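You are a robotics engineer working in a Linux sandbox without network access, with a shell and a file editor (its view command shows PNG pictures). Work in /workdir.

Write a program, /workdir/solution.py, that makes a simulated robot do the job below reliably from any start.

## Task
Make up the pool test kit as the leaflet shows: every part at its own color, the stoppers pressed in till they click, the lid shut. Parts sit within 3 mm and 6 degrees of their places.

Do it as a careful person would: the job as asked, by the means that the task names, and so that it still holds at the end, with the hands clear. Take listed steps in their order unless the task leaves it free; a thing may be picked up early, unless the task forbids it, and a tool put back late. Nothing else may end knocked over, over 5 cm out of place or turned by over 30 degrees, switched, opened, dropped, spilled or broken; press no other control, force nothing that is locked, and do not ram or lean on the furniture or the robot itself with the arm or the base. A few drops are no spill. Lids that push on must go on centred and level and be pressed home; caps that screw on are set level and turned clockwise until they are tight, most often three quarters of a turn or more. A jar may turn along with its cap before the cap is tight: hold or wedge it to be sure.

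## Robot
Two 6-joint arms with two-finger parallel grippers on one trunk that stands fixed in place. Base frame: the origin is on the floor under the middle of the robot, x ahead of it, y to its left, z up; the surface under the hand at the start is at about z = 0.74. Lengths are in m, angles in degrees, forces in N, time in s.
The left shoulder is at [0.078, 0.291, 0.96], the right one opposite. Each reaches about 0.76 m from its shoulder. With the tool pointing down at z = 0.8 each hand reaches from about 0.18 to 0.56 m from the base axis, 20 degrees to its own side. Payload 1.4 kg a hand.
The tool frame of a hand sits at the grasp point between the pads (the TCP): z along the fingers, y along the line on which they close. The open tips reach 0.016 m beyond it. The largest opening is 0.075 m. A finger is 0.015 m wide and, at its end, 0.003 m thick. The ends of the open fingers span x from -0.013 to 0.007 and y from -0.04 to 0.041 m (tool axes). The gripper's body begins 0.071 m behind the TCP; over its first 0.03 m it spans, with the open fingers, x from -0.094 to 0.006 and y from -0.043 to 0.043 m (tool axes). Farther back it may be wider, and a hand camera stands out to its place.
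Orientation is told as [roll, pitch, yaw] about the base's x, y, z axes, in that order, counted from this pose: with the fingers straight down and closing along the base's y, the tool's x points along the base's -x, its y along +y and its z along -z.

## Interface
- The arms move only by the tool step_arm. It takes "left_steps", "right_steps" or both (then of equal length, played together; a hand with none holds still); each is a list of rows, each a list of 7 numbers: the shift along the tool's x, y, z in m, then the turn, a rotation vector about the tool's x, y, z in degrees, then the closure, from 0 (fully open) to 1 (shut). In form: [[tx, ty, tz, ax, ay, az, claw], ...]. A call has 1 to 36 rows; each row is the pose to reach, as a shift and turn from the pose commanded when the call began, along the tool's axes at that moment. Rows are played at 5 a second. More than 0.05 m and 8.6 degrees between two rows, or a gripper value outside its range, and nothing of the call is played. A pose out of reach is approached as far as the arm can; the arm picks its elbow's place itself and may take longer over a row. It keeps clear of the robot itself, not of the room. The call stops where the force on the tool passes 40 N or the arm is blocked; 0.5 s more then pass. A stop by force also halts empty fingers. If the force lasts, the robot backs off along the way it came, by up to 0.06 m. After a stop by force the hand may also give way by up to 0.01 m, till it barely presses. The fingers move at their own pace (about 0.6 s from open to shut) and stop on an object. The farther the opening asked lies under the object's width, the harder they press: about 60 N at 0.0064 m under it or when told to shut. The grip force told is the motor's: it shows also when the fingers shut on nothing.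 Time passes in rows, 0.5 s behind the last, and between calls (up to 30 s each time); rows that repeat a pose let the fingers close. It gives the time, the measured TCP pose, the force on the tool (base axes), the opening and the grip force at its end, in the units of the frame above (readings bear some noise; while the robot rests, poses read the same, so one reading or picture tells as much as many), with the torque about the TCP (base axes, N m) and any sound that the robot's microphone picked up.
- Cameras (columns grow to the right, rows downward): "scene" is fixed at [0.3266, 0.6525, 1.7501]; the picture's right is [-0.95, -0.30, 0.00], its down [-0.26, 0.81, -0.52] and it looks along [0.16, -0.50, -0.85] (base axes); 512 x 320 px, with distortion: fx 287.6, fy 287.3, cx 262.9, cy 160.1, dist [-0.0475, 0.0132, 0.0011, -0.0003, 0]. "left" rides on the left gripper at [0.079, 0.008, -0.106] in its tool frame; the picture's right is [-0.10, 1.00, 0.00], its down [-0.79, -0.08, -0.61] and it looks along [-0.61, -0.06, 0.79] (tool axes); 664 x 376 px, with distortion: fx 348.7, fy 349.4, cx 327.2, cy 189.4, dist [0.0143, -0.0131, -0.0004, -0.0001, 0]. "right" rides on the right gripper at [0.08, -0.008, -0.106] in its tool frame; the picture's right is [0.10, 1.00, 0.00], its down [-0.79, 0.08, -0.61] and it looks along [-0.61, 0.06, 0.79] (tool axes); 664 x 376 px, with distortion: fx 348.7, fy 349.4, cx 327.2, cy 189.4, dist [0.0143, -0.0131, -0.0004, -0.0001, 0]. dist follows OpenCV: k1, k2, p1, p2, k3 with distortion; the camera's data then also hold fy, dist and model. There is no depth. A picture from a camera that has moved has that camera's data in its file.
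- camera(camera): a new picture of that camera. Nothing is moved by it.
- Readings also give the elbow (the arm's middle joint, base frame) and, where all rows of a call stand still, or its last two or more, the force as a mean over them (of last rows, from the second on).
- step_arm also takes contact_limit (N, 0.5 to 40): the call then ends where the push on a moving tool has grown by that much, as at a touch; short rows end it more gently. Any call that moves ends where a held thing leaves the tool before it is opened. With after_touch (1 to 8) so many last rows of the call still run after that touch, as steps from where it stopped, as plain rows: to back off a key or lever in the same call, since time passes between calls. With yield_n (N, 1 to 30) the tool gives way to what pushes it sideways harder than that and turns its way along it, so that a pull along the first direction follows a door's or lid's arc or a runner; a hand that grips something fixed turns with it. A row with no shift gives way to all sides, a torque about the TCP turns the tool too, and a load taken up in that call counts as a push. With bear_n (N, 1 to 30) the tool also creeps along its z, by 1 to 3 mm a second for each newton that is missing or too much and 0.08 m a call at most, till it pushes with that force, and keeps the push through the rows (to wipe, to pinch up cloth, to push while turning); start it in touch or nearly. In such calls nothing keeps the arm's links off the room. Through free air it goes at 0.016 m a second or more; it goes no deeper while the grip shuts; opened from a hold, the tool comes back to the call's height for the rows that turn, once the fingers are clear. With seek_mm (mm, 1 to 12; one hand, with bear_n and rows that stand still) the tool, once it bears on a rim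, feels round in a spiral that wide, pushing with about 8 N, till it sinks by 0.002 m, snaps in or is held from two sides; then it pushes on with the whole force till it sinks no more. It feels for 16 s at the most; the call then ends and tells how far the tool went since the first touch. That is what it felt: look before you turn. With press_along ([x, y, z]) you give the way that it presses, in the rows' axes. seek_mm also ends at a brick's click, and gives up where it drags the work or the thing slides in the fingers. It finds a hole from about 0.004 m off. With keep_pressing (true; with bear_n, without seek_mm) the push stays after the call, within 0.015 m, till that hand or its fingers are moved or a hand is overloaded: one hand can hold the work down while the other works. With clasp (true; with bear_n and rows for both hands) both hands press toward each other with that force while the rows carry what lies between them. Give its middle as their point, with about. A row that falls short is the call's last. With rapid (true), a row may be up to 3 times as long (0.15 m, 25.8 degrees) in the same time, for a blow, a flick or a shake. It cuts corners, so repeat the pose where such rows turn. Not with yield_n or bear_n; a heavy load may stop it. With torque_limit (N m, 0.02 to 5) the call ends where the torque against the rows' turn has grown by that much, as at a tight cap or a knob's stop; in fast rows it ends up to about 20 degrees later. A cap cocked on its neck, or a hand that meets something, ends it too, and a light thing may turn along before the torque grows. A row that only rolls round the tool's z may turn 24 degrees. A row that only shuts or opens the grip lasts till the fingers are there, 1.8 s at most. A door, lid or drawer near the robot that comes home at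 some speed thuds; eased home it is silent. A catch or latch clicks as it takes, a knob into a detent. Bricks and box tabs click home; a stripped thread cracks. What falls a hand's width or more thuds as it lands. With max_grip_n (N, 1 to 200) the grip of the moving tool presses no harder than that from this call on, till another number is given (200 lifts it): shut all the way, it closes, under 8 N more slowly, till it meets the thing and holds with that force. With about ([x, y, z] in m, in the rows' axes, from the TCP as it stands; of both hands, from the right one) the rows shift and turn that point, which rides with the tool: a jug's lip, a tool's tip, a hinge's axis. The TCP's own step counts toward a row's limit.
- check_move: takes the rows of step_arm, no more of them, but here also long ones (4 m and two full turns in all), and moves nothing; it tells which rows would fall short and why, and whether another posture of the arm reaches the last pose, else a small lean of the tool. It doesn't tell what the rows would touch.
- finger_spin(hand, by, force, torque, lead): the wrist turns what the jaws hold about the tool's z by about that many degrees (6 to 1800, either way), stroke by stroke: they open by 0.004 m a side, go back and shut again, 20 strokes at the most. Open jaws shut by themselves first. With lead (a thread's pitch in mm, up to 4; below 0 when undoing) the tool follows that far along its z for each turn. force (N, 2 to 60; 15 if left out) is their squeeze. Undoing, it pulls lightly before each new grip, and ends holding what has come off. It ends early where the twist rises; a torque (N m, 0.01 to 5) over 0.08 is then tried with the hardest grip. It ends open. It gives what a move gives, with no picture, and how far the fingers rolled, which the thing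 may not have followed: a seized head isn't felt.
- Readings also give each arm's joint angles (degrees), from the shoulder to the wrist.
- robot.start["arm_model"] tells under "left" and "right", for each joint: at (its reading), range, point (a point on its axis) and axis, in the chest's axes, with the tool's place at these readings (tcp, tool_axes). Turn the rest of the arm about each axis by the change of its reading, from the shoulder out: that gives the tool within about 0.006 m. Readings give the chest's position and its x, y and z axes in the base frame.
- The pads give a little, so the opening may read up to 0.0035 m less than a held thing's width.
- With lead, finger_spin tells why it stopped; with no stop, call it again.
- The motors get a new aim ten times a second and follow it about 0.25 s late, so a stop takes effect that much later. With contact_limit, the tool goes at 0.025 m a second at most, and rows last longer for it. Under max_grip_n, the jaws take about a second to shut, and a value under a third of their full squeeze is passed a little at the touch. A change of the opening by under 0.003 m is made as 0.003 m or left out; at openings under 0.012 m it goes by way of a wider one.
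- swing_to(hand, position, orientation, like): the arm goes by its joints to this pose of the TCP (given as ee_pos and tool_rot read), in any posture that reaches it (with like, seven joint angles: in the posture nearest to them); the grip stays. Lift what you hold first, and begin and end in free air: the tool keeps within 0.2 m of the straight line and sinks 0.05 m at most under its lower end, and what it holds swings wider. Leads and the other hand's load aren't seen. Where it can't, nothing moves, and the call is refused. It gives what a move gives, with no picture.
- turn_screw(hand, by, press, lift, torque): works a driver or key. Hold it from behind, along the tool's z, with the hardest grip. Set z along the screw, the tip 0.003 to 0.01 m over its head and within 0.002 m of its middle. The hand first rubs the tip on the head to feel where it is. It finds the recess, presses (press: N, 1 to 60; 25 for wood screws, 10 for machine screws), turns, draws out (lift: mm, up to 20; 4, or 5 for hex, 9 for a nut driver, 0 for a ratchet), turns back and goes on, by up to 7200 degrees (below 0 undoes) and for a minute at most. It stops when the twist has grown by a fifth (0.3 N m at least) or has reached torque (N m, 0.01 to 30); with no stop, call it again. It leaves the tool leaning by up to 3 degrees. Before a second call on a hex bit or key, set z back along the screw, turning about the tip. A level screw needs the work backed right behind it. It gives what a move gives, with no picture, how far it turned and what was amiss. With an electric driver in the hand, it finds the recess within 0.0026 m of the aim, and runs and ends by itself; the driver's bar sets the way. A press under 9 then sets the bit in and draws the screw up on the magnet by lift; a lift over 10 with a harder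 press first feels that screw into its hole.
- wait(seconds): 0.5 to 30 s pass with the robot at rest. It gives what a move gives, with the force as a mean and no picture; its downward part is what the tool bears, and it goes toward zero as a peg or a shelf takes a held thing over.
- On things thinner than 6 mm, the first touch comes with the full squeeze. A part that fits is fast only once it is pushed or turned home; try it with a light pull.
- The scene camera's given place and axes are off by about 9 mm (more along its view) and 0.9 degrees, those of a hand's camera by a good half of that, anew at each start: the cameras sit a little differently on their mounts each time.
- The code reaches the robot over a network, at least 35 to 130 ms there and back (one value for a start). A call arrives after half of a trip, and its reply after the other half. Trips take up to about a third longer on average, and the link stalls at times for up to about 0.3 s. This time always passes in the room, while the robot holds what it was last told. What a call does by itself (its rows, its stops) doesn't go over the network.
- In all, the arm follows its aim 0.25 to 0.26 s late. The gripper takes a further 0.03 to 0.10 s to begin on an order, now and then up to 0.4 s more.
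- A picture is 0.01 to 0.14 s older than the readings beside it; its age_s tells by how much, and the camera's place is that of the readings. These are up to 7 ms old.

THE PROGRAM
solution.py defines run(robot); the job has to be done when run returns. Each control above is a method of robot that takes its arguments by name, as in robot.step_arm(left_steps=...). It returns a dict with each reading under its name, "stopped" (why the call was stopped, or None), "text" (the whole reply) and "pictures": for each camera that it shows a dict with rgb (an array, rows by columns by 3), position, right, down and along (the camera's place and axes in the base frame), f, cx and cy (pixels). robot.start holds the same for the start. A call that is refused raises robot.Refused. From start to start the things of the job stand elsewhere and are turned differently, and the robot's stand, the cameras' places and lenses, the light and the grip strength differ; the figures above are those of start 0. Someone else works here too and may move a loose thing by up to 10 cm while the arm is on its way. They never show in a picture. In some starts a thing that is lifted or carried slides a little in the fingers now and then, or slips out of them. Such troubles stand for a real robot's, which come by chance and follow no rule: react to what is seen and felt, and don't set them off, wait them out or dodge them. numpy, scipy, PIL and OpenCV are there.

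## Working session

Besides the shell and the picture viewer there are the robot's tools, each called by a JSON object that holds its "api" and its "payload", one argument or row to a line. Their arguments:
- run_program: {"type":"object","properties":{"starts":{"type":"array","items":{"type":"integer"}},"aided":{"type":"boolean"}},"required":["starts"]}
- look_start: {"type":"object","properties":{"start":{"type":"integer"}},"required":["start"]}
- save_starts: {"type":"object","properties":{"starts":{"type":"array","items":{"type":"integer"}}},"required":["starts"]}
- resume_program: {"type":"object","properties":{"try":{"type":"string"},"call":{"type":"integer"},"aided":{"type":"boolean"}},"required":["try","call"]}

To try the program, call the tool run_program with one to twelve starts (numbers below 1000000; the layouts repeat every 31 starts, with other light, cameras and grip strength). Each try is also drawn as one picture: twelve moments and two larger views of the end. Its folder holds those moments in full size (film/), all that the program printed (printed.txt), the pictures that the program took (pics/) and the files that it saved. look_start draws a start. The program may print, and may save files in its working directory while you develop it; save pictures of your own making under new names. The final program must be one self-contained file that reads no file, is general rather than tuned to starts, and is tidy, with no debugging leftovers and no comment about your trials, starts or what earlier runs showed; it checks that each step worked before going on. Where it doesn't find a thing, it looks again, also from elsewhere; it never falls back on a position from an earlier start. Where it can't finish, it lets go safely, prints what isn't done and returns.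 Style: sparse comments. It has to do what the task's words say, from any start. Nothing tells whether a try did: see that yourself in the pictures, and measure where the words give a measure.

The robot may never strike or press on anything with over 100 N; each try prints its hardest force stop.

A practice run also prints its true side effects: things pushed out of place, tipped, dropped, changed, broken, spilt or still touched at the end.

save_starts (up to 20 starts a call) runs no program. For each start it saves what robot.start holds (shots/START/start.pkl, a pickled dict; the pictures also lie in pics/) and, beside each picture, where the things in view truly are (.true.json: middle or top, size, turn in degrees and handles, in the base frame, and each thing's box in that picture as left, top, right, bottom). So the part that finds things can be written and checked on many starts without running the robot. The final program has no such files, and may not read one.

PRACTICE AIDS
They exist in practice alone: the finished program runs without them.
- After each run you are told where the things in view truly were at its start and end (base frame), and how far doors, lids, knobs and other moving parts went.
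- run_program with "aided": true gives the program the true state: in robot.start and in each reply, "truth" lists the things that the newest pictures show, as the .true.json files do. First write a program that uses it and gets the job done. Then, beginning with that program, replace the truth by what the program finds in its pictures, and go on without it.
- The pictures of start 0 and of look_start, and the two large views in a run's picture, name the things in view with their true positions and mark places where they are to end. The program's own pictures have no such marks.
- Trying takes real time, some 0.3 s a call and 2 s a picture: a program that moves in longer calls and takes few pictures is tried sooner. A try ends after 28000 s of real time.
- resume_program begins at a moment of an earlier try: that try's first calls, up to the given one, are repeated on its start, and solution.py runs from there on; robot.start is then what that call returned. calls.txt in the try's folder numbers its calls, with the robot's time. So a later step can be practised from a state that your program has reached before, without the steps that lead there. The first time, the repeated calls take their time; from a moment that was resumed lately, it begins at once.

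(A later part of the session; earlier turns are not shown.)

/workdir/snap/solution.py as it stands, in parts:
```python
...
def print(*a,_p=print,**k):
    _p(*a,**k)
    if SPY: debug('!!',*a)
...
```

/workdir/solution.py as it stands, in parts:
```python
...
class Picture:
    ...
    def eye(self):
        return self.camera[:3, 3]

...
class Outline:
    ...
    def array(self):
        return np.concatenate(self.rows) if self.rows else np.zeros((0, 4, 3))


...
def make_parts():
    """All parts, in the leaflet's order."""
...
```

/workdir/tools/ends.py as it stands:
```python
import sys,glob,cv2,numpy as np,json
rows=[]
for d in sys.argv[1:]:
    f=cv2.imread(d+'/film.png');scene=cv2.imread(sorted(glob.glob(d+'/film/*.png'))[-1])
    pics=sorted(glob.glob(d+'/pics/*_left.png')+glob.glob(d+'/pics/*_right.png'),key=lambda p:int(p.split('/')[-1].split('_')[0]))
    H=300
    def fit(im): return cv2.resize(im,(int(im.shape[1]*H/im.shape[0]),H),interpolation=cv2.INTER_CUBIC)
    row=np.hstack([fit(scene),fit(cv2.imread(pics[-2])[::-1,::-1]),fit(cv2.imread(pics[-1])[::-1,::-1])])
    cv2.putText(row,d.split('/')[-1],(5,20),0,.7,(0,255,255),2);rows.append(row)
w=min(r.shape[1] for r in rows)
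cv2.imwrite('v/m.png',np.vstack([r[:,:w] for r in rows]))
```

{"api": "run_program", "payload": {
  "starts": [109,110,111,112,113,114,115,124,125,126,127,290]
}}

```text
start 109: the program ran to its end; ended at 1180 s after 672 calls; force stops 0; side effects: none; picture: runs/074_start109/film.png
truly, at the start (base frame, m): green reagent bottle middle [0.555, 0.274, 0.782], turned -107.0 degrees; red reagent bottle middle [0.457, 0.337, 0.782], turned 69.0 degrees; purple reagent bottle middle [0.335, 0.271, 0.782], turned -104.0 degrees; yellow reagent bottle middle [0.482, 0.213, 0.782], turned 74.0 degrees; black reagent bottle middle [0.306, 0.153, 0.782], turned -134.0 degrees; blue reagent bottle middle [0.555, 0.168, 0.782], turned 166.0 degrees; pink reagent bottle middle [0.574, 0.381, 0.782], turned 165.0 degrees; orange reagent bottle middle [0.622, 0.262, 0.782], turned 92.0 degrees; large brown reagent bottle middle [0.682, -0.204, 0.788], turned 34.0 degrees; large white reagent bottle middle [0.385, -0.237, 0.788], turned -112.0 degrees; twin comparator block middle [0.688, -0.403, 0.78], turned 13.0 degrees; red color slide middle [0.493, -0.299, 0.79], turned -117.0 degrees; yellow color slide middle [0.517, -0.255, 0.79], turned -117.0 degrees; sample tube middle [0.305, -0.186, 0.778], turned -147.0 degrees; stirrer middle [0.472, -0.345, 0.792], turned -117.0 degrees; red stopper middle [0.259, -0.212, 0.751], turned -87.0 degrees
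truly, at the end (base frame, m): green reagent bottle middle [0.443, 0.047, 0.786], turned -146.0 degrees; red reagent bottle middle [0.495, 0.092, 0.786], turned 10.0 degrees; purple reagent bottle middle [0.443, -0.045, 0.786], turned -133.0 degrees; yellow reagent bottle middle [0.495, -0.045, 0.786], turned 45.0 degrees; black reagent bottle middle [0.495, 0.0, 0.786], turned -122.0 degrees; blue reagent bottle middle [0.442, 0.0, 0.786], turned -153.0 degrees; pink reagent bottle middle [0.443, 0.093, 0.786], turned 106.0 degrees; orange reagent bottle middle [0.495, 0.046, 0.786], turned 63.0 degrees; large brown reagent bottle middle [0.492, -0.091, 0.792], turned -5.0 degrees; large white reagent bottle middle [0.49, -0.141, 0.792], turned -71.0 degrees; twin comparator block middle [0.388, -0.024, 0.784], turned -90.0 degrees; red color slide middle [0.388, -0.01, 0.796], turned -90.0 degrees; yellow color slide middle [0.388, -0.039, 0.796], turned -90.0 degrees; sample tube middle [0.441, -0.09, 0.782], turned -145.0 degrees; stirrer middle [0.44, -0.14, 0.79], turned -81.0 degrees; red stopper middle [0.388, 0.016, 0.827], turned -87.0 degrees
block: it was not where it had been.
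The kit is made up and its lid is shut.

start 110: the program ran to its end; ended at 1496 s after 861 calls; force stops 0; side effects: none; picture: runs/074_start110/film.png
truly, at the start (base frame, m): green reagent bottle middle [0.489, 0.274, 0.782], turned 166.0 degrees; red reagent bottle middle [0.487, 0.368, 0.782], turned -82.0 degrees; purple reagent bottle middle [0.606, 0.308, 0.782], turned 123.0 degrees; yellow reagent bottle middle [0.301, 0.215, 0.782], turned 26.0 degrees; black reagent bottle middle [0.376, 0.176, 0.782], turned -26.0 degrees; blue reagent bottle middle [0.52, 0.15, 0.782], turned -170.0 degrees; pink reagent bottle middle [0.449, 0.192, 0.782], turned -87.0 degrees; orange reagent bottle middle [0.573, 0.101, 0.782], turned -44.0 degrees; large brown reagent bottle middle [0.303, -0.121, 0.788], turned -172.0 degrees; large white reagent bottle middle [0.693, -0.324, 0.788], turned 14.0 degrees; twin comparator block middle [0.701, -0.198, 0.78], turned -19.0 degrees; red color slide middle [0.431, -0.329, 0.79], turned -116.0 degrees; yellow color slide middle [0.453, -0.284, 0.79], turned -116.0 degrees; sample tube middle [0.302, -0.181, 0.778], turned 62.0 degrees; stirrer middle [0.411, -0.375, 0.792], turned -116.0 degrees; red stopper middle [0.286, -0.388, 0.751], turned 170.0 degrees
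truly, at the end (base frame, m): green reagent bottle middle [0.446, -0.004, 0.786], turned 130.0 degrees; red reagent bottle middle [0.497, 0.045, 0.786], turned -137.0 degrees; purple reagent bottle middle [0.449, -0.095, 0.786], turned 73.0 degrees; yellow reagent bottle middle [0.502, -0.092, 0.786], turned -19.0 degrees; black reagent bottle middle [0.499, -0.048, 0.786], turned -42.0 degrees; blue reagent bottle middle [0.448, -0.05, 0.786], turned 165.0 degrees; pink reagent bottle middle [0.445, 0.042, 0.786], turned -132.0 degrees; orange reagent bottle middle [0.499, -0.002, 0.786], turned 2.0 degrees; large brown reagent bottle middle [0.5, -0.14, 0.792], turned -147.0 degrees; large white reagent bottle middle [0.501, -0.19, 0.792], turned 94.0 degrees; twin comparator block middle [0.394, -0.077, 0.784], turned -88.0 degrees; red color slide middle [0.393, -0.063, 0.796], turned -88.0 degrees; yellow color slide middle [0.394, -0.091, 0.796], turned -88.0 degrees; sample tube middle [0.449, -0.141, 0.782], turned 56.0 degrees; stirrer middle [0.451, -0.192, 0.79], turned -91.0 degrees; red stopper middle [0.393, -0.037, 0.827], turned -76.0 degrees
truly, parts that move: test kit lid turns from 0 (shut) to 110 (open) degrees: 110 at the start, 110 to 110 on the way, 110 at the end
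white: it did not go in.
white: it did not go in.
The kit is made up and its lid is shut.

start 111: the program ran to its end; ended at 1072 s after 625 calls; force stops 0; side effects: none; picture: runs/074_start111/film.png
truly, at the start (base frame, m): green reagent bottle middle [0.339, 0.416, 0.782], turned -43.0 degrees; red reagent bottle middle [0.339, 0.504, 0.782], turned 142.0 degrees; purple reagent bottle middle [0.319, 0.309, 0.782], turned 137.0 degrees; yellow reagent bottle middle [0.27, 0.43, 0.782], turned -96.0 degrees; black reagent bottle middle [0.412, 0.422, 0.782], turned -84.0 degrees; blue reagent bottle middle [0.435, 0.531, 0.782], turned -167.0 degrees; pink reagent bottle middle [0.193, 0.439, 0.782], turned 139.0 degrees; orange reagent bottle middle [0.235, 0.514, 0.782], turned -54.0 degrees; large brown reagent bottle middle [0.589, -0.035, 0.788], turned -27.0 degrees; large white reagent bottle middle [0.238, -0.012, 0.788], turned 119.0 degrees; twin comparator block middle [0.446, -0.312, 0.78], turned 37.0 degrees; red color slide middle [0.462, -0.132, 0.79], turned -104.0 degrees; yellow color slide middle [0.474, -0.083, 0.79], turned -104.0 degrees; sample tube middle [0.69, -0.161, 0.778], turned -30.0 degrees; stirrer middle [0.452, -0.181, 0.792], turned -104.0 degrees; red stopper middle [0.293, -0.24, 0.751], turned -99.0 degrees
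truly, at the end (base frame, m): purple reagent bottle middle [0.393, 0.106, 0.786], turned 116.0 degrees; yellow reagent bottle middle [0.445, 0.106, 0.786], turned -176.0 degrees; black reagent bottle middle [0.445, 0.152, 0.786], turned -134.0 degrees; blue reagent bottle middle [0.393, 0.15, 0.786], turned 123.0 degrees; large brown reagent bottle middle [0.443, 0.061, 0.792], turned -88.0 degrees; large white reagent bottle middle [0.442, 0.009, 0.792], turned 98.0 degrees; twin comparator block middle [0.338, 0.126, 0.784], turned -90.0 degrees; red color slide middle [0.338, 0.14, 0.796], turned -90.0 degrees; yellow color slide middle [0.338, 0.111, 0.796], turned -90.0 degrees; sample tube middle [0.392, 0.06, 0.782], turned -20.0 degrees; stirrer middle [0.39, 0.008, 0.79], turned -81.0 degrees; red stopper middle [0.337, 0.166, 0.827], turned -70.0 degrees; yellow stopper middle [0.338, 0.086, 0.827], turned -85.0 degrees; teal stopper middle [0.392, 0.06, 0.823], turned 143.0 degrees; sand shield middle [0.37, -0.42, 0.754], turned -90.0 degrees; slotted lateral middle [0.263, -0.55, 0.761], turned 90.0 degrees
The kit is made up and its lid is shut.

start 112: the program ran to its end; ended at 1121 s after 666 calls; force stops 0; side effects: none; picture: runs/074_start112/film.png
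truly, at the start (base frame, m): green reagent bottle middle [0.501, 0.27, 0.782], turned -132.0 degrees; red reagent bottle middle [0.636, 0.335, 0.782], turned 36.0 degrees; purple reagent bottle middle [0.428, 0.304, 0.782], turned 94.0 degrees; yellow reagent bottle middle [0.57, 0.307, 0.782], turned 18.0 degrees; black reagent bottle middle [0.551, 0.396, 0.782], turned -24.0 degrees; blue reagent bottle middle [0.369, 0.113, 0.782], turned -69.0 degrees; pink reagent bottle middle [0.635, 0.24, 0.782], turned -145.0 degrees; orange reagent bottle middle [0.431, 0.387, 0.782], turned -57.0 degrees; large brown reagent bottle middle [0.389, -0.22, 0.788], turned -158.0 degrees; large white reagent bottle middle [0.771, -0.159, 0.788], turned 21.0 degrees; twin comparator block middle [0.36, -0.356, 0.78], turned -13.0 degrees; red color slide middle [0.525, -0.172, 0.79], turned -114.0 degrees; yellow color slide middle [0.545, -0.126, 0.79], turned -114.0 degrees; stirrer middle [0.507, -0.218, 0.792], turned -114.0 degrees; red stopper middle [0.361, -0.108, 0.751], turned -51.0 degrees; yellow stopper middle [0.391, -0.158, 0.751], turned 141.0 degrees
truly, at the end (base frame, m): green reagent bottle middle [0.495, 0.147, 0.786], turned -169.0 degrees; red reagent bottle middle [0.546, 0.194, 0.786], turned -22.0 degrees; purple reagent bottle middle [0.494, 0.055, 0.786], turned 66.0 degrees; yellow reagent bottle middle [0.546, 0.057, 0.786], turned -20.0 degrees; black reagent bottle middle [0.547, 0.102, 0.786], turned -82.0 degrees; blue reagent bottle middle [0.494, 0.101, 0.786], turned -67.0 degrees; pink reagent bottle middle [0.494, 0.193, 0.786], turned -162.0 degrees; orange reagent bottle middle [0.547, 0.148, 0.786], turned -114.0 degrees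; large brown reagent bottle middle [0.542, 0.011, 0.792], turned -108.0 degrees; large white reagent bottle middle [0.544, -0.039, 0.792], turned 43.0 degrees; twin comparator block middle [0.439, 0.076, 0.784], turned -90.0 degrees; red color slide middle [0.44, 0.091, 0.796], turned -90.0 degrees; yellow color slide middle [0.439, 0.062, 0.796], turned -90.0 degrees; sample tube middle [0.491, 0.01, 0.782], turned -28.0 degrees; stirrer middle [0.492, -0.039, 0.79], turned -92.0 degrees; red stopper middle [0.439, 0.116, 0.827], turned -88.0 degrees
white: it was not where it had been.
The kit is made up and its lid is shut.

start 113: the program ran to its end; ended at 1287 s after 705 calls; force stops 0; side effects: none; picture: runs/074_start113/film.png
truly, at the start (base frame, m): green reagent bottle middle [0.38, 0.326, 0.782], turned 1.0 degrees; purple reagent bottle middle [0.273, 0.405, 0.782], turned -20.0 degrees; yellow reagent bottle middle [0.357, 0.373, 0.782], turned 168.0 degrees; black reagent bottle middle [0.438, 0.425, 0.782], turned 67.0 degrees; blue reagent bottle middle [0.396, 0.533, 0.782], turned -45.0 degrees; pink reagent bottle middle [0.481, 0.296, 0.782], turned 165.0 degrees; orange reagent bottle middle [0.573, 0.201, 0.782], turned 176.0 degrees; large brown reagent bottle middle [0.642, -0.187, 0.788], turned -105.0 degrees; large white reagent bottle middle [0.717, -0.178, 0.788], turned -67.0 degrees; twin comparator block middle [0.377, -0.364, 0.78], turned -5.0 degrees; red color slide middle [0.45, -0.204, 0.79], turned -65.0 degrees; yellow color slide middle [0.429, -0.158, 0.79], turned -65.0 degrees; sample tube middle [0.227, -0.371, 0.778], turned 170.0 degrees; stirrer middle [0.472, -0.248, 0.792],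 turned -65.0 degrees; red stopper middle [0.293, -0.235, 0.751], turned 83.0 degrees; yellow stopper middle [0.368, -0.127, 0.751], turned -157.0 degrees
truly, at the end (base frame, m): green reagent bottle middle [0.392, 0.147, 0.786], turned -50.0 degrees; red reagent bottle middle [0.444, 0.194, 0.786], turned -78.0 degrees; purple reagent bottle middle [0.39, 0.055, 0.786], turned -107.0 degrees; yellow reagent bottle middle [0.444, 0.054, 0.786], turned 158.0 degrees; black reagent bottle middle [0.443, 0.1, 0.786], turned 17.0 degrees; blue reagent bottle middle [0.392, 0.1, 0.786], turned -125.0 degrees; pink reagent bottle middle [0.392, 0.192, 0.786], turned 106.0 degrees; orange reagent bottle middle [0.444, 0.147, 0.786], turned 161.0 degrees; large brown reagent bottle middle [0.441, 0.01, 0.792], turned 105.0 degrees; large white reagent bottle middle [0.441, -0.04, 0.792], turned -48.0 degrees; twin comparator block middle [0.336, 0.076, 0.784], turned -90.0 degrees; red color slide middle [0.336, 0.09, 0.796], turned -91.0 degrees; yellow color slide middle [0.336, 0.062, 0.796], turned -88.0 degrees; sample tube middle [0.39, 0.01, 0.782], turned -162.0 degrees; stirrer middle [0.389, -0.041, 0.79], turned -31.0 degrees; red stopper middle [0.336, 0.116, 0.827], turned 113.0 degrees
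brown: the right arm was stopped: stopped in row 5 (right hand): the held thing left the tool; the commanded pose is now the measured one.
The kit is made up and its lid is shut.

start 114: the program ran to its end; ended at 1015 s after 620 calls; force stops 0; side effects: none; picture: runs/074_start114/film.png
truly, at the start (base frame, m): green reagent bottle middle [0.481, 0.339, 0.782], turned 34.0 degrees; red reagent bottle middle [0.621, 0.422, 0.782], turned -8.0 degrees; purple reagent bottle middle [0.345, 0.039, 0.782], turned -148.0 degrees; yellow reagent bottle middle [0.636, 0.335, 0.782], turned -168.0 degrees; black reagent bottle middle [0.356, 0.268, 0.782], turned 146.0 degrees; blue reagent bottle middle [0.705, 0.491, 0.782], turned -98.0 degrees; pink reagent bottle middle [0.711, 0.25, 0.782], turned -26.0 degrees; orange reagent bottle middle [0.455, 0.388, 0.782], turned -81.0 degrees; large brown reagent bottle middle [0.588, -0.148, 0.788], turned 2.0 degrees; large white reagent bottle middle [0.375, -0.327, 0.788], turned 177.0 degrees; twin comparator block middle [0.392, -0.163, 0.78], turned -90.0 degrees; red color slide middle [0.496, -0.209, 0.79], turned -85.0 degrees; yellow color slide middle [0.491, -0.159, 0.79], turned -85.0 degrees; sample tube middle [0.668, -0.185, 0.778], turned -6.0 degrees; stirrer middle [0.502, -0.258, 0.792], turned -85.0 degrees; red stopper middle [0.314, -0.254, 0.751], turned 106.0 degrees
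truly, at the end (base frame, m): green reagent bottle middle [0.494, 0.148, 0.786], turned 3.0 degrees; red reagent bottle middle [0.547, 0.193, 0.786], turned -79.0 degrees; purple reagent bottle middle [0.493, 0.056, 0.786], turned -130.0 degrees; yellow reagent bottle middle [0.546, 0.056, 0.786], turned 151.0 degrees; black reagent bottle middle [0.546, 0.101, 0.786], turned 115.0 degrees; blue reagent bottle middle [0.494, 0.101, 0.786], turned -150.0 degrees; pink reagent bottle middle [0.495, 0.194, 0.786], turned 12.0 degrees; orange reagent bottle middle [0.546, 0.148, 0.786], turned -102.0 degrees; large brown reagent bottle middle [0.542, 0.009, 0.792], turned 58.0 degrees; large white reagent bottle middle [0.542, -0.04, 0.792], turned -135.0 degrees; twin comparator block middle [0.438, 0.077, 0.784], turned -90.0 degrees; red color slide middle [0.439, 0.091, 0.796], turned -90.0 degrees; yellow color slide middle [0.439, 0.062, 0.796], turned -90.0 degrees; sample tube middle [0.491, 0.01, 0.782], turned -6.0 degrees; stirrer middle [0.491, -0.041, 0.79], turned -51.0 degrees; red stopper middle [0.438, 0.117, 0.827], turned 133.0 degrees
truly, parts that move: test kit lid turns from 0 (shut) to 110 (open) degrees: 110 at the start, 110 to 110 on the way, 110 at the end
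The kit is made up and its lid is shut.

start 115: the program ran to its end; ended at 989 s after 614 calls; force stops 0; side effects: none; picture: runs/074_start115/film.png
truly, at the start (base frame, m): green reagent bottle middle [0.397, 0.324, 0.782], turned 61.0 degrees; red reagent bottle middle [0.504, 0.289, 0.782], turned -115.0 degrees; purple reagent bottle middle [0.337, 0.267, 0.782], turned -143.0 degrees; yellow reagent bottle middle [0.236, 0.365, 0.782], turned 89.0 degrees; black reagent bottle middle [0.332, 0.193, 0.782], turned 26.0 degrees; blue reagent bottle middle [0.437, 0.171, 0.782], turned 91.0 degrees; pink reagent bottle middle [0.507, 0.391, 0.782], turned -26.0 degrees; orange reagent bottle middle [0.525, 0.214, 0.782], turned 119.0 degrees; large brown reagent bottle middle [0.637, -0.257, 0.788], turned -144.0 degrees; large white reagent bottle middle [0.43, -0.33, 0.788], turned -96.0 degrees; twin comparator block middle [0.355, -0.328, 0.78], turned -79.0 degrees; red color slide middle [0.501, -0.281, 0.79], turned -100.0 degrees; yellow color slide middle [0.51, -0.232, 0.79], turned -100.0 degrees; sample tube middle [0.489, -0.462, 0.778], turned -107.0 degrees; yellow stopper middle [0.268, -0.292, 0.751], turned 148.0 degrees; teal stopper middle [0.27, -0.461, 0.751], turned -108.0 degrees
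truly, at the end (base frame, m): green reagent bottle middle [0.394, 0.047, 0.786], turned 22.0 degrees; red reagent bottle middle [0.446, 0.094, 0.786], turned -164.0 degrees; purple reagent bottle middle [0.393, -0.045, 0.786], turned 178.0 degrees; yellow reagent bottle middle [0.445, -0.046, 0.786], turned -41.0 degrees; black reagent bottle middle [0.444, 0.0, 0.786], turned 16.0 degrees; blue reagent bottle middle [0.394, 0.0, 0.786], turned 72.0 degrees; pink reagent bottle middle [0.393, 0.093, 0.786], turned -94.0 degrees; orange reagent bottle middle [0.445, 0.046, 0.786], turned 90.0 degrees; large brown reagent bottle middle [0.442, -0.09, 0.792], turned -93.0 degrees; large white reagent bottle middle [0.441, -0.141, 0.792], turned -35.0 degrees; twin comparator block middle [0.338, -0.025, 0.784], turned -90.0 degrees; red color slide middle [0.338, -0.01, 0.796], turned -89.0 degrees; yellow color slide middle [0.337, -0.039, 0.796], turned -90.0 degrees; sample tube middle [0.391, -0.09, 0.782], turned -55.0 degrees; stirrer middle [0.39, -0.141, 0.79], turned -73.0 degrees; red stopper middle [0.338, 0.015, 0.827], turned -25.0 degrees
truly, parts that move: test kit lid turns from 0 (shut) to 110 (open) degrees: 110 at the start, 110 to 110 on the way, 110 at the end
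The kit is made up and its lid is shut.

start 124: the program ran to its end; ended at 1035 s after 621 calls; force stops 0; side effects: none; picture: runs/074_start124/film.png
truly, at the start (base frame, m): green reagent bottle middle [0.336, 0.347, 0.782], turned 141.0 degrees; red reagent bottle middle [0.437, 0.454, 0.782], turned -66.0 degrees; purple reagent bottle middle [0.326, 0.143, 0.782], turned 30.0 degrees; yellow reagent bottle middle [0.492, 0.375, 0.782], turned 167.0 degrees; black reagent bottle middle [0.593, 0.447, 0.782], turned -20.0 degrees; blue reagent bottle middle [0.448, 0.315, 0.782], turned 129.0 degrees; pink reagent bottle middle [0.429, 0.523, 0.782], turned 13.0 degrees; orange reagent bottle middle [0.607, 0.551, 0.782], turned -2.0 degrees; large brown reagent bottle middle [0.438, -0.341, 0.788], turned 107.0 degrees; large white reagent bottle middle [0.675, -0.304, 0.788], turned -122.0 degrees; twin comparator block middle [0.691, -0.116, 0.78], turned -106.0 degrees; red color slide middle [0.505, -0.12, 0.79], turned -114.0 degrees; yellow color slide middle [0.526, -0.074, 0.79], turned -114.0 degrees; sample tube middle [0.343, -0.269, 0.778], turned 119.0 degrees; stirrer middle [0.486, -0.166, 0.792], turned -114.0 degrees; red stopper middle [0.389, -0.051, 0.751], turned 92.0 degrees
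truly, at the end (base frame, m): green reagent bottle middle [0.493, 0.198, 0.786], turned 80.0 degrees; red reagent bottle middle [0.545, 0.244, 0.786], turned -137.0 degrees; purple reagent bottle middle [0.492, 0.105, 0.786], turned 29.0 degrees; yellow reagent bottle middle [0.545, 0.105, 0.786], turned 136.0 degrees; black reagent bottle middle [0.545, 0.151, 0.786], turned -61.0 degrees; blue reagent bottle middle [0.494, 0.151, 0.786], turned 98.0 degrees; pink reagent bottle middle [0.493, 0.244, 0.786], turned -67.0 degrees; orange reagent bottle middle [0.546, 0.197, 0.786], turned -33.0 degrees; large brown reagent bottle middle [0.542, 0.059, 0.792], turned 117.0 degrees; large white reagent bottle middle [0.543, 0.009, 0.792], turned -82.0 degrees; twin comparator block middle [0.438, 0.125, 0.784], turned -90.0 degrees; red color slide middle [0.438, 0.14, 0.796], turned -90.0 degrees; yellow color slide middle [0.438, 0.111, 0.796], turned -91.0 degrees; sample tube middle [0.49, 0.06, 0.782], turned 145.0 degrees; stirrer middle [0.491, 0.01, 0.79], turned -90.0 degrees; red stopper middle [0.438, 0.165, 0.827], turned 100.0 degrees
The kit is made up and its lid is shut.

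start 125: the program ran to its end; ended at 1097 s after 631 calls; force stops 0; side effects: none; picture: runs/074_start125/film.png
truly, at the start (base frame, m): green reagent bottle middle [0.351, 0.207, 0.782], turned 4.0 degrees; red reagent bottle middle [0.316, 0.131, 0.782], turned -160.0 degrees; purple reagent bottle middle [0.304, -0.241, 0.782], turned 86.0 degrees; yellow reagent bottle middle [0.27, 0.199, 0.782], turned -19.0 degrees; black reagent bottle middle [0.575, 0.287, 0.782], turned -152.0 degrees; blue reagent bottle middle [0.312, 0.323, 0.782], turned 87.0 degrees; pink reagent bottle middle [0.548, 0.16, 0.782], turned 88.0 degrees; orange reagent bottle middle [0.398, 0.153, 0.782], turned -54.0 degrees; large brown reagent bottle middle [0.27, -0.377, 0.788], turned 132.0 degrees; large white reagent bottle middle [0.364, -0.257, 0.788], turned 100.0 degrees; twin comparator block middle [0.633, -0.363, 0.78], turned -76.0 degrees; red color slide middle [0.553, -0.4, 0.79], turned -99.0 degrees; yellow color slide middle [0.561, -0.351, 0.79], turned -99.0 degrees; sample tube middle [0.447, -0.362, 0.778], turned -26.0 degrees; stirrer middle [0.547, -0.45, 0.792], turned -99.0 degrees; red stopper middle [0.354, -0.347, 0.751], turned -166.0 degrees
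truly, at the end (base frame, m): green reagent bottle middle [0.443, -0.004, 0.786], turned -16.0 degrees; red reagent bottle middle [0.495, 0.043, 0.786], turned 180.0 degrees; purple reagent bottle middle [0.442, -0.096, 0.786], turned 95.0 degrees; yellow reagent bottle middle [0.495, -0.094, 0.786], turned -58.0 degrees; black reagent bottle middle [0.495, -0.049, 0.786], turned 177.0 degrees; blue reagent bottle middle [0.443, -0.05, 0.786], turned 8.0 degrees; pink reagent bottle middle [0.442, 0.042, 0.786], turned 48.0 degrees; orange reagent bottle middle [0.495, -0.003, 0.786], turned -64.0 degrees; large brown reagent bottle middle [0.49, -0.141, 0.792], turned -118.0 degrees; large white reagent bottle middle [0.491, -0.191, 0.792], turned 111.0 degrees; twin comparator block middle [0.387, -0.074, 0.784], turned -90.0 degrees; red color slide middle [0.388, -0.06, 0.796], turned -90.0 degrees; yellow color slide middle [0.388, -0.089, 0.796], turned -90.0 degrees; sample tube middle [0.441, -0.141, 0.782], turned 12.0 degrees; stirrer middle [0.441, -0.192, 0.79], turned -71.0 degrees; red stopper middle [0.387, -0.034, 0.827], turned -66.0 degrees
The kit is made up and its lid is shut.

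start 126: the program ran to its end; ended at 1157 s after 701 calls; force stops 0; side effects: none; picture: runs/074_start126/film.png
truly, at the start (base frame, m): green reagent bottle middle [0.468, 0.387, 0.782], turned 90.0 degrees; red reagent bottle middle [0.315, 0.079, 0.782], turned -32.0 degrees; purple reagent bottle middle [0.51, 0.266, 0.782], turned 39.0 degrees; yellow reagent bottle middle [0.312, 0.331, 0.782], turned 14.0 degrees; black reagent bottle middle [0.277, 0.241, 0.782], turned 136.0 degrees; blue reagent bottle middle [0.43, 0.297, 0.782], turned 159.0 degrees; pink reagent bottle middle [0.42, 0.433, 0.782], turned 64.0 degrees; orange reagent bottle middle [0.345, 0.49, 0.782], turned -31.0 degrees; large brown reagent bottle middle [0.574, -0.364, 0.788], turned 78.0 degrees; large white reagent bottle middle [0.54, -0.261, 0.788], turned 29.0 degrees; twin comparator block middle [0.425, -0.22, 0.78], turned 78.0 degrees; red color slide middle [0.609, -0.092, 0.79], turned -110.0 degrees; yellow color slide middle [0.625, -0.045, 0.79], turned -110.0 degrees; sample tube middle [0.344, -0.281, 0.778], turned -63.0 degrees; stirrer middle [0.594, -0.14, 0.792], turned -110.0 degrees; red stopper middle [0.407, -0.327, 0.751], turned 132.0 degrees
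truly, at the end (base frame, m): green reagent bottle middle [0.442, 0.148, 0.786], turned 72.0 degrees; red reagent bottle middle [0.493, 0.192, 0.786], turned -40.0 degrees; purple reagent bottle middle [0.442, 0.056, 0.786], turned 40.0 degrees; yellow reagent bottle middle [0.494, 0.055, 0.786], turned -44.0 degrees; black reagent bottle middle [0.495, 0.1, 0.786], turned 168.0 degrees; blue reagent bottle middle [0.442, 0.101, 0.786], turned 131.0 degrees; pink reagent bottle middle [0.442, 0.194, 0.786], turned -24.0 degrees; orange reagent bottle middle [0.495, 0.147, 0.786], turned -79.0 degrees; large brown reagent bottle middle [0.491, 0.009, 0.792], turned 158.0 degrees; large white reagent bottle middle [0.491, -0.041, 0.792], turned 71.0 degrees; twin comparator block middle [0.387, 0.076, 0.784], turned -90.0 degrees; red color slide middle [0.387, 0.091, 0.796], turned -90.0 degrees; yellow color slide middle [0.387, 0.062, 0.796], turned -90.0 degrees; sample tube middle [0.44, 0.01, 0.782], turned -32.0 degrees; red stopper middle [0.387, 0.116, 0.827], turned -156.0 degrees; yellow stopper middle [0.387, 0.036, 0.827], turned -97.0 degrees
truly, parts that move: test kit lid turns from 0 (shut) to 110 (open) degrees: 110 at the start, 110 to 110 on the way, 110 at the end
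stirrer: it sits askew.
The kit is made up and its lid is shut.

start 127: the program ran to its end; ended at 1338 s after 725 calls; force stops 0; side effects: none; picture: runs/074_start127/film.png
truly, at the start (base frame, m): green reagent bottle middle [0.256, 0.367, 0.782], turned -45.0 degrees; red reagent bottle middle [0.453, 0.33, 0.782], turned -100.0 degrees; purple reagent bottle middle [0.187, -0.06, 0.782], turned 56.0 degrees; yellow reagent bottle middle [0.557, 0.08, 0.782], turned -54.0 degrees; black reagent bottle middle [0.381, 0.314, 0.782], turned 24.0 degrees; blue reagent bottle middle [0.213, 0.199, 0.782], turned -82.0 degrees; pink reagent bottle middle [0.411, 0.231, 0.782], turned 59.0 degrees; orange reagent bottle middle [0.206, 0.056, 0.782], turned 1.0 degrees; large brown reagent bottle middle [0.569, -0.369, 0.788], turned -126.0 degrees; large white reagent bottle middle [0.484, -0.182, 0.788], turned -164.0 degrees; twin comparator block middle [0.194, -0.269, 0.78], turned -82.0 degrees; red color slide middle [0.346, -0.246, 0.79], turned -75.0 degrees; yellow color slide middle [0.333, -0.197, 0.79], turned -75.0 degrees; sample tube middle [0.552, -0.107, 0.778], turned 101.0 degrees; stirrer middle [0.36, -0.294, 0.792], turned -75.0 degrees; red stopper middle [0.251, -0.206, 0.751], turned -42.0 degrees
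truly, at the end (base frame, m): green reagent bottle middle [0.339, 0.096, 0.786], turned -163.0 degrees; red reagent bottle middle [0.392, 0.143, 0.786], turned -168.0 degrees; purple reagent bottle middle [0.339, 0.005, 0.786], turned 139.0 degrees; yellow reagent bottle middle [0.392, 0.003, 0.786], turned -31.0 degrees; black reagent bottle middle [0.392, 0.05, 0.786], turned -25.0 degrees; blue reagent bottle middle [0.338, 0.051, 0.786], turned -160.0 degrees; pink reagent bottle middle [0.34, 0.142, 0.786], turned 1.0 degrees; orange reagent bottle middle [0.392, 0.097, 0.786], turned -156.0 degrees; large brown reagent bottle middle [0.388, -0.041, 0.792], turned -64.0 degrees; large white reagent bottle middle [0.386, -0.091, 0.792], turned 58.0 degrees; twin comparator block middle [0.285, 0.025, 0.784], turned -90.0 degrees; red color slide middle [0.285, 0.039, 0.796], turned -90.0 degrees; yellow color slide middle [0.284, 0.011, 0.796], turned -90.0 degrees; sample tube middle [0.337, -0.041, 0.782], turned 123.0 degrees; stirrer middle [0.337, -0.091, 0.79], turned -41.0 degrees; red stopper middle [0.285, 0.065, 0.827], turned -28.0 degrees
yellow: it was not as it had been seen.
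red: the case was not where it had been.
purple: it was not where it had been.
The kit is made up and its lid is shut.

start 290: the program ran to its end; ended at 1110 s after 674 calls; force stops 0; side effects: none; picture: runs/074_start290/film.png
truly, at the start (base frame, m): green reagent bottle middle [0.35, 0.158, 0.782], turned 76.0 degrees; red reagent bottle middle [0.541, 0.34, 0.782], turned 119.0 degrees; purple reagent bottle middle [0.335, 0.305, 0.782], turned 144.0 degrees; yellow reagent bottle middle [0.572, 0.167, 0.782], turned -25.0 degrees; black reagent bottle middle [0.469, 0.216, 0.782], turned -177.0 degrees; blue reagent bottle middle [0.627, 0.12, 0.782], turned -160.0 degrees; pink reagent bottle middle [0.429, 0.148, 0.782], turned 139.0 degrees; orange reagent bottle middle [0.567, 0.234, 0.782], turned 29.0 degrees; large brown reagent bottle middle [0.501, -0.453, 0.788], turned -92.0 degrees; large white reagent bottle middle [0.647, -0.396, 0.788], turned 88.0 degrees; twin comparator block middle [0.334, -0.297, 0.78], turned 86.0 degrees; red color slide middle [0.674, -0.272, 0.79], turned -106.0 degrees; sample tube middle [0.341, -0.099, 0.778], turned -46.0 degrees; stirrer middle [0.662, -0.32, 0.792], turned -106.0 degrees; red stopper middle [0.411, -0.258, 0.751], turned -30.0 degrees; yellow stopper middle [0.366, -0.155, 0.751], turned -120.0 degrees
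truly, at the end (base frame, m): green reagent bottle middle [0.492, -0.004, 0.786], turned 67.0 degrees; red reagent bottle middle [0.544, 0.044, 0.786], turned 51.0 degrees; purple reagent bottle middle [0.492, -0.096, 0.786], turned 65.0 degrees; yellow reagent bottle middle [0.545, -0.096, 0.786], turned -54.0 degrees; black reagent bottle middle [0.544, -0.05, 0.786], turned 161.0 degrees; blue reagent bottle middle [0.492, -0.05, 0.786], turned -140.0 degrees; pink reagent bottle middle [0.491, 0.042, 0.786], turned 99.0 degrees; orange reagent bottle middle [0.543, -0.004, 0.786], turned -1.0 degrees; large brown reagent bottle middle [0.541, -0.142, 0.792], turned -12.0 degrees; large white reagent bottle middle [0.542, -0.192, 0.792], turned 148.0 degrees; twin comparator block middle [0.437, -0.074, 0.784], turned -90.0 degrees; red color slide middle [0.438, -0.059, 0.796], turned -90.0 degrees; yellow color slide middle [0.437, -0.089, 0.796], turned -90.0 degrees; sample tube middle [0.49, -0.141, 0.782], turned -67.0 degrees; stirrer middle [0.49, -0.191, 0.79], turned -83.0 degrees; red stopper middle [0.437, -0.034, 0.827], turned -30.0 degrees
The kit is made up and its lid is shut.
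```

```bash
cd /workdir && python3 tools/ends.py runs/074_start*; cat tools/verify.py | head -50; for s in 110 114 115 126; do tail -12 runs/074_start$s/calls.txt | cut -c1-200; echo; done | head -30
```

```text
import sys,glob,json,types,importlib.util
sp=importlib.util.spec_from_file_location('F','/workdir/snap/final_059.py');F=importlib.util.module_from_spec(sp);sp.loader.exec_module(F)
globals().update({k:v for k,v in vars(F).items() if not k.startswith('__')})
np.set_printoptions(precision=1,suppress=True)
def load(p):
    d=json.load(open(p[:-3]+'json'));d['rgb']=cv2.imread(p)[...,::-1]
    cam=pose(Rotation.from_matrix(np.c_[d['right'],d['down'],d['along']]).as_matrix(),d['position'])
    arm=types.SimpleNamespace(joints=None,gap=0.,lens=np.eye(4),tool=lambda q:cam,balance=np.ones(3,np.float32))
    P=Picture(d,arm);P.hand[:]=0;return P
for run in sys.argv[1:]:
    pics=sorted(glob.glob(f'../{run}/pics/*_left.png')+glob.glob(f'../{run}/pics/*_right.png'),key=lambda p:int(p.split('/')[-1].split('_')[0]))
    ref=next(f for p in pics[3:] if (f:=find_case(load(p)))).pose
    print(run)
    for p in pics[-4:-1]:
        P=load(p);parts=make_parts();rng=np.random.default_rng(0)
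        for part in parts.values(): part.pose=(part.host.pose if part.host else np.eye(4))@part.seat
        best=None
        for k in range(60):
            prior=ref@step(rng.normal(0,1,6)*sigmas(14,2))
            f=fit_case(P,prior,sigmas(25,4),[s for q in parts.values() for s in q.solids(prior@q.pose)],[(16,8,4,2,1.5)])
            if best is None or f.score>best.score: best=f
            if best.share>.85 and best.hits>30: break
        c=best.pose;o=f' {p.split("/")[-1]} rings {best.hits}/{best.tried}'
        plate=P.project(apply(c,np.array([(.028,y,PLATE) for y in(-.091,-.135)]+[(-.018,-.091,PLATE)])))
        col=np.max(sample(P.rgb,plate),0);P.arm.balance=(190/col).astype(np.float32)
        for n in('stirrer','teal stopper','yellow stopper'):
            q=parts[n];sol=[s for r in parts.values() if r is not q for s in r.solids(c@r.pose)]+case_solids(c)
            f=fit_part(P,q,c@q.pose,sigmas((1.5,1.5,3),3),sol);off=inv(c@q.pose)@f.pose
            o+=f' | {n[:7]} {f.hits}/{f.tried} mid {(apply(off,q.height/2*UP)-q.height/2*UP)*1e3} lean {np.degrees(lean_of(off)):.1f}'
        print(o)
850 1461.5 s step_arm
851 1464.8 s step_arm
852 1472.6 s step_arm
853 1478.0 s step_arm
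854 1478.9 s step_arm
855 1480.1 s step_arm
856 1482.1 s step_arm
857 1486.1 s step_arm
858 1490.1 s step_arm
859 1491.4 s wait
860 1491.5 s camera
861 1495.5 s step_arm

609 980.4 s step_arm
610 983.1 s step_arm
611 990.9 s step_arm
612 996.4 s step_arm
613 997.4 s step_arm
614 998.6 s step_arm
615 1000.7 s step_arm
616 1004.9 s step_arm
617 1009.2 s step_arm
618 1010.6 s wait
619 1010.7 s camera
620 1015.0 s step_arm

603 953.6 s step_arm
604 956.4 s step_arm
605 964.2 s step_arm
606 969.9 s step_arm
```

View /workdir/v/m.png

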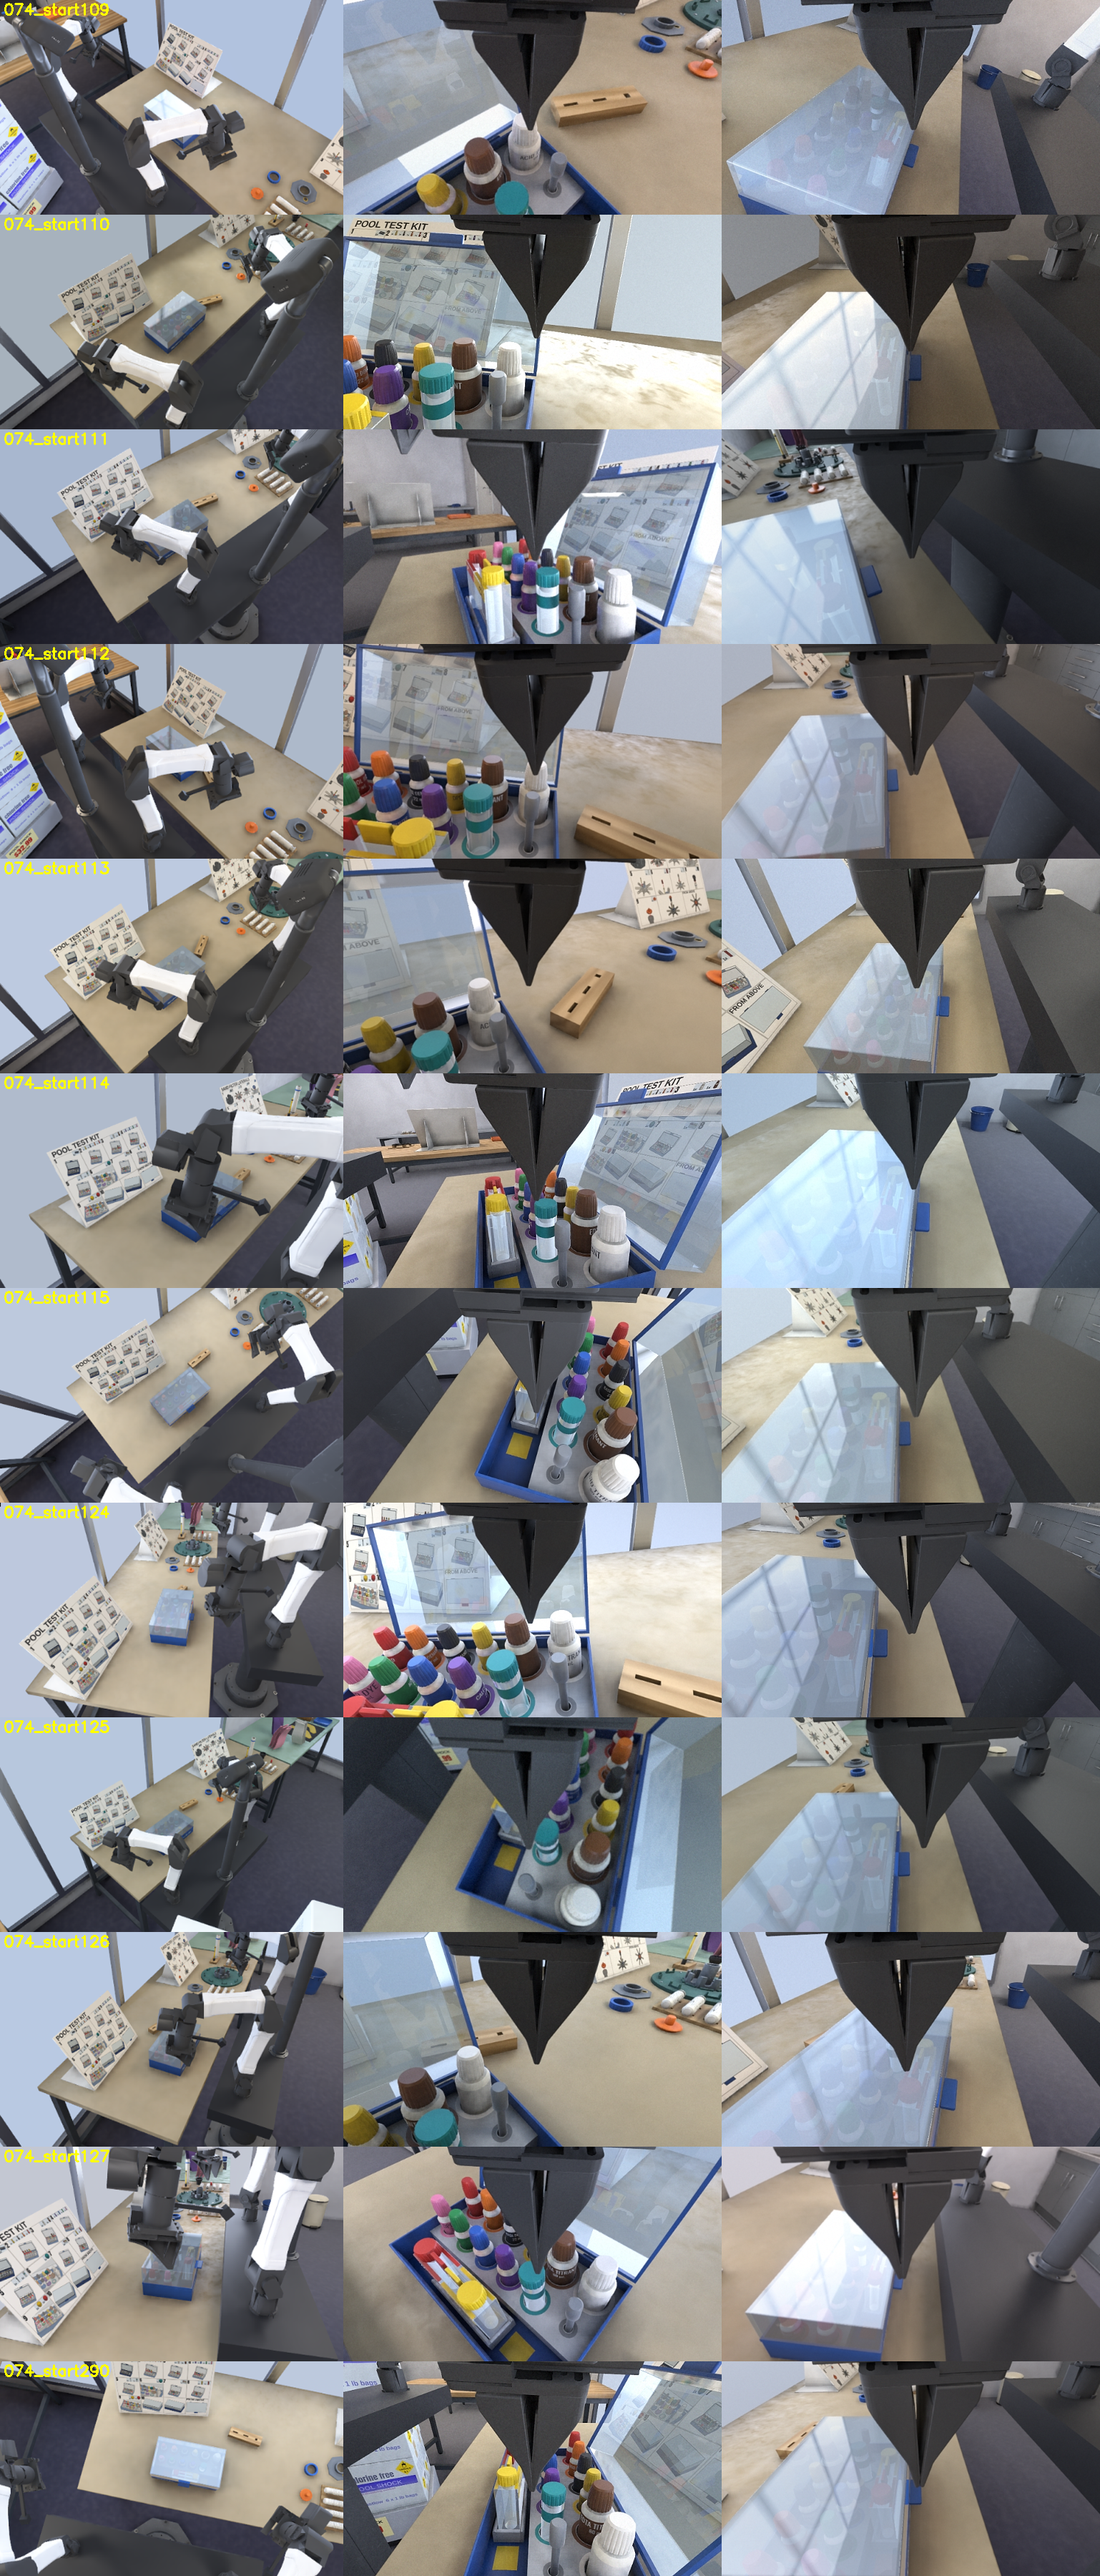

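```bash
cd /workdir && cmp solution.py snap/final_074.py && grep -nE "#|\"\"\"" solution.py | grep -iE "start [0-9]|trial|layout|run [0-9]|tried|earlier run|debug|TODO" ; grep -nE "open\(|imread|imwrite|pickle|truth" solution.py; python3 - <<'E'
import numpy as np, solution as S
P=S.make_parts()
order=['green','red','purple','yellow','black','blue','pink','orange','brown','white','block','red slide','yellow slide','tube','stirrer','red stopper']
def seat(n):
    p=P[n];return ((p.host.seat if p.host else np.eye(4))@p.seat)[:2,3]
T={109:".443 .047 .495 .092 .443 -.045 .495 -.045 .495 0 .442 0 .443 .093 .495 .046 .492 -.091 .49 -.141 .388 -.024 .388 -.01 .388 -.039 .441 -.09 .44 -.14 .388 .016",
110:".446 -.004 .497 .045 .449 -.095 .502 -.092 .499 -.048 .448 -.05 .445 .042 .499 -.002 .5 -.14 .501 -.19 .394 -.077 .393 -.063 .394 -.091 .449 -.141 .451 -.192 .393 -.037",
111:"n n n n .393 .106 .445 .106 .445 .152 .393 .15 n n n n .443 .061 .442 .009 .338 .126 .338 .14 .338 .111 .392 .06 .39 .008 .337 .166",
112:".495 .147 .546 .194 .494 .055 .546 .057 .547 .102 .494 .101 .494 .193 .547 .148 .542 .011 .544 -.039 .439 .076 .44 .091 .439 .062 .491 .01 .492 -.039 .439 .116",
113:".392 .147 .444 .194 .39 .055 .444 .054 .443 .1 .392 .1 .392 .192 .444 .147 .441 .01 .441 -.04 .336 .076 .336 .09 .336 .062 .39 .01 .389 -.041 .336 .116",
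114:".494 .148 .547 .193 .493 .056 .546 .056 .546 .101 .494 .101 .495 .194 .546 .148 .542 .009 .542 -.04 .438 .077 .439 .091 .439 .062 .491 .01 .491 -.041 .438 .117",
115:".394 .047 .446 .094 .393 -.045 .445 -.046 .444 0 .394 0 .393 .093 .445 .046 .442 -.09 .441 -.141 .338 -.025 .338 -.01 .337 -.039 .391 -.09 .39 -.141 .338 .015",
124:".493 .198 .545 .244 .492 .105 .545 .105 .545 .151 .494 .151 .493 .244 .546 .197 .542 .059 .543 .009 .438 .125 .438 .14 .438 .111 .49 .06 .491 .01 .438 .165",
125:".443 -.004 .495 .043 .442 -.096 .495 -.094 .495 -.049 .443 -.05 .442 .042 .495 -.003 .49 -.141 .491 -.191 .387 -.074 .388 -.06 .388 -.089 .441 -.141 .441 -.192 .387 -.034",
126:".442 .148 .493 .192 .442 .056 .494 .055 .495 .1 .442 .101 .442 .194 .495 .147 .491 .009 .491 -.041 .387 .076 .387 .091 .387 .062 .44 .01 n n .387 .116",
127:".339 .096 .392 .143 .339 .005 .392 .003 .392 .05 .338 .051 .34 .142 .392 .097 .388 -.041 .386 -.091 .285 .025 .285 .039 .284 .011 .337 -.041 .337 -.091 .285 .065",
290:".492 -.004 .544 .044 .492 -.096 .545 -.096 .544 -.05 .492 -.05 .491 .042 .543 -.004 .541 -.142 .542 -.192 .437 -.074 .438 -.059 .437 -.089 .49 -.141 .49 -.191 .437 -.034"}
A=np.array([complex(*seat(n)) for n in order])
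for k,t in T.items():
    b=np.array([np.nan if x=='n' else float(x) for x in t.split()]).reshape(-1,2)@[1,1j];ok=np.isfinite(b)
    a,b=A[ok]-A[ok].mean(),b[ok]-b[ok].mean();r=(b*a.conj()).sum();r/=abs(r);e=abs(b-a*r)*1e3
    print(k,f'case yaw {np.degrees(np.angle(r)):.1f} worst {e.max():.1f} mm',np.array(order)[ok][e.argmax()])
E
```

```text
24:    """A step did not work out and may be tried again."""
901:    """Stripes also fit when shifted along themselves, so other places are tried. Gives the fit and the slip."""
2041:        """A stopper looks much alike however it rests, so where it fits poorly its other stances are tried."""
109 case yaw -0.4 worst 1.4 mm blue
110 case yaw 1.9 worst 1.8 mm yellow
111 case yaw 0.1 worst 2.0 mm stirrer
112 case yaw -0.1 worst 1.5 mm brown
113 case yaw -0.2 worst 1.5 mm purple
114 case yaw -0.5 worst 1.2 mm red stopper
115 case yaw -0.3 worst 1.4 mm blue
124 case yaw -0.1 worst 1.2 mm tube
125 case yaw -0.1 worst 1.4 mm brown
126 case yaw -0.2 worst 2.0 mm red
127 case yaw -0.4 worst 1.6 mm white
290 case yaw -0.0 worst 1.9 mm red slide
```

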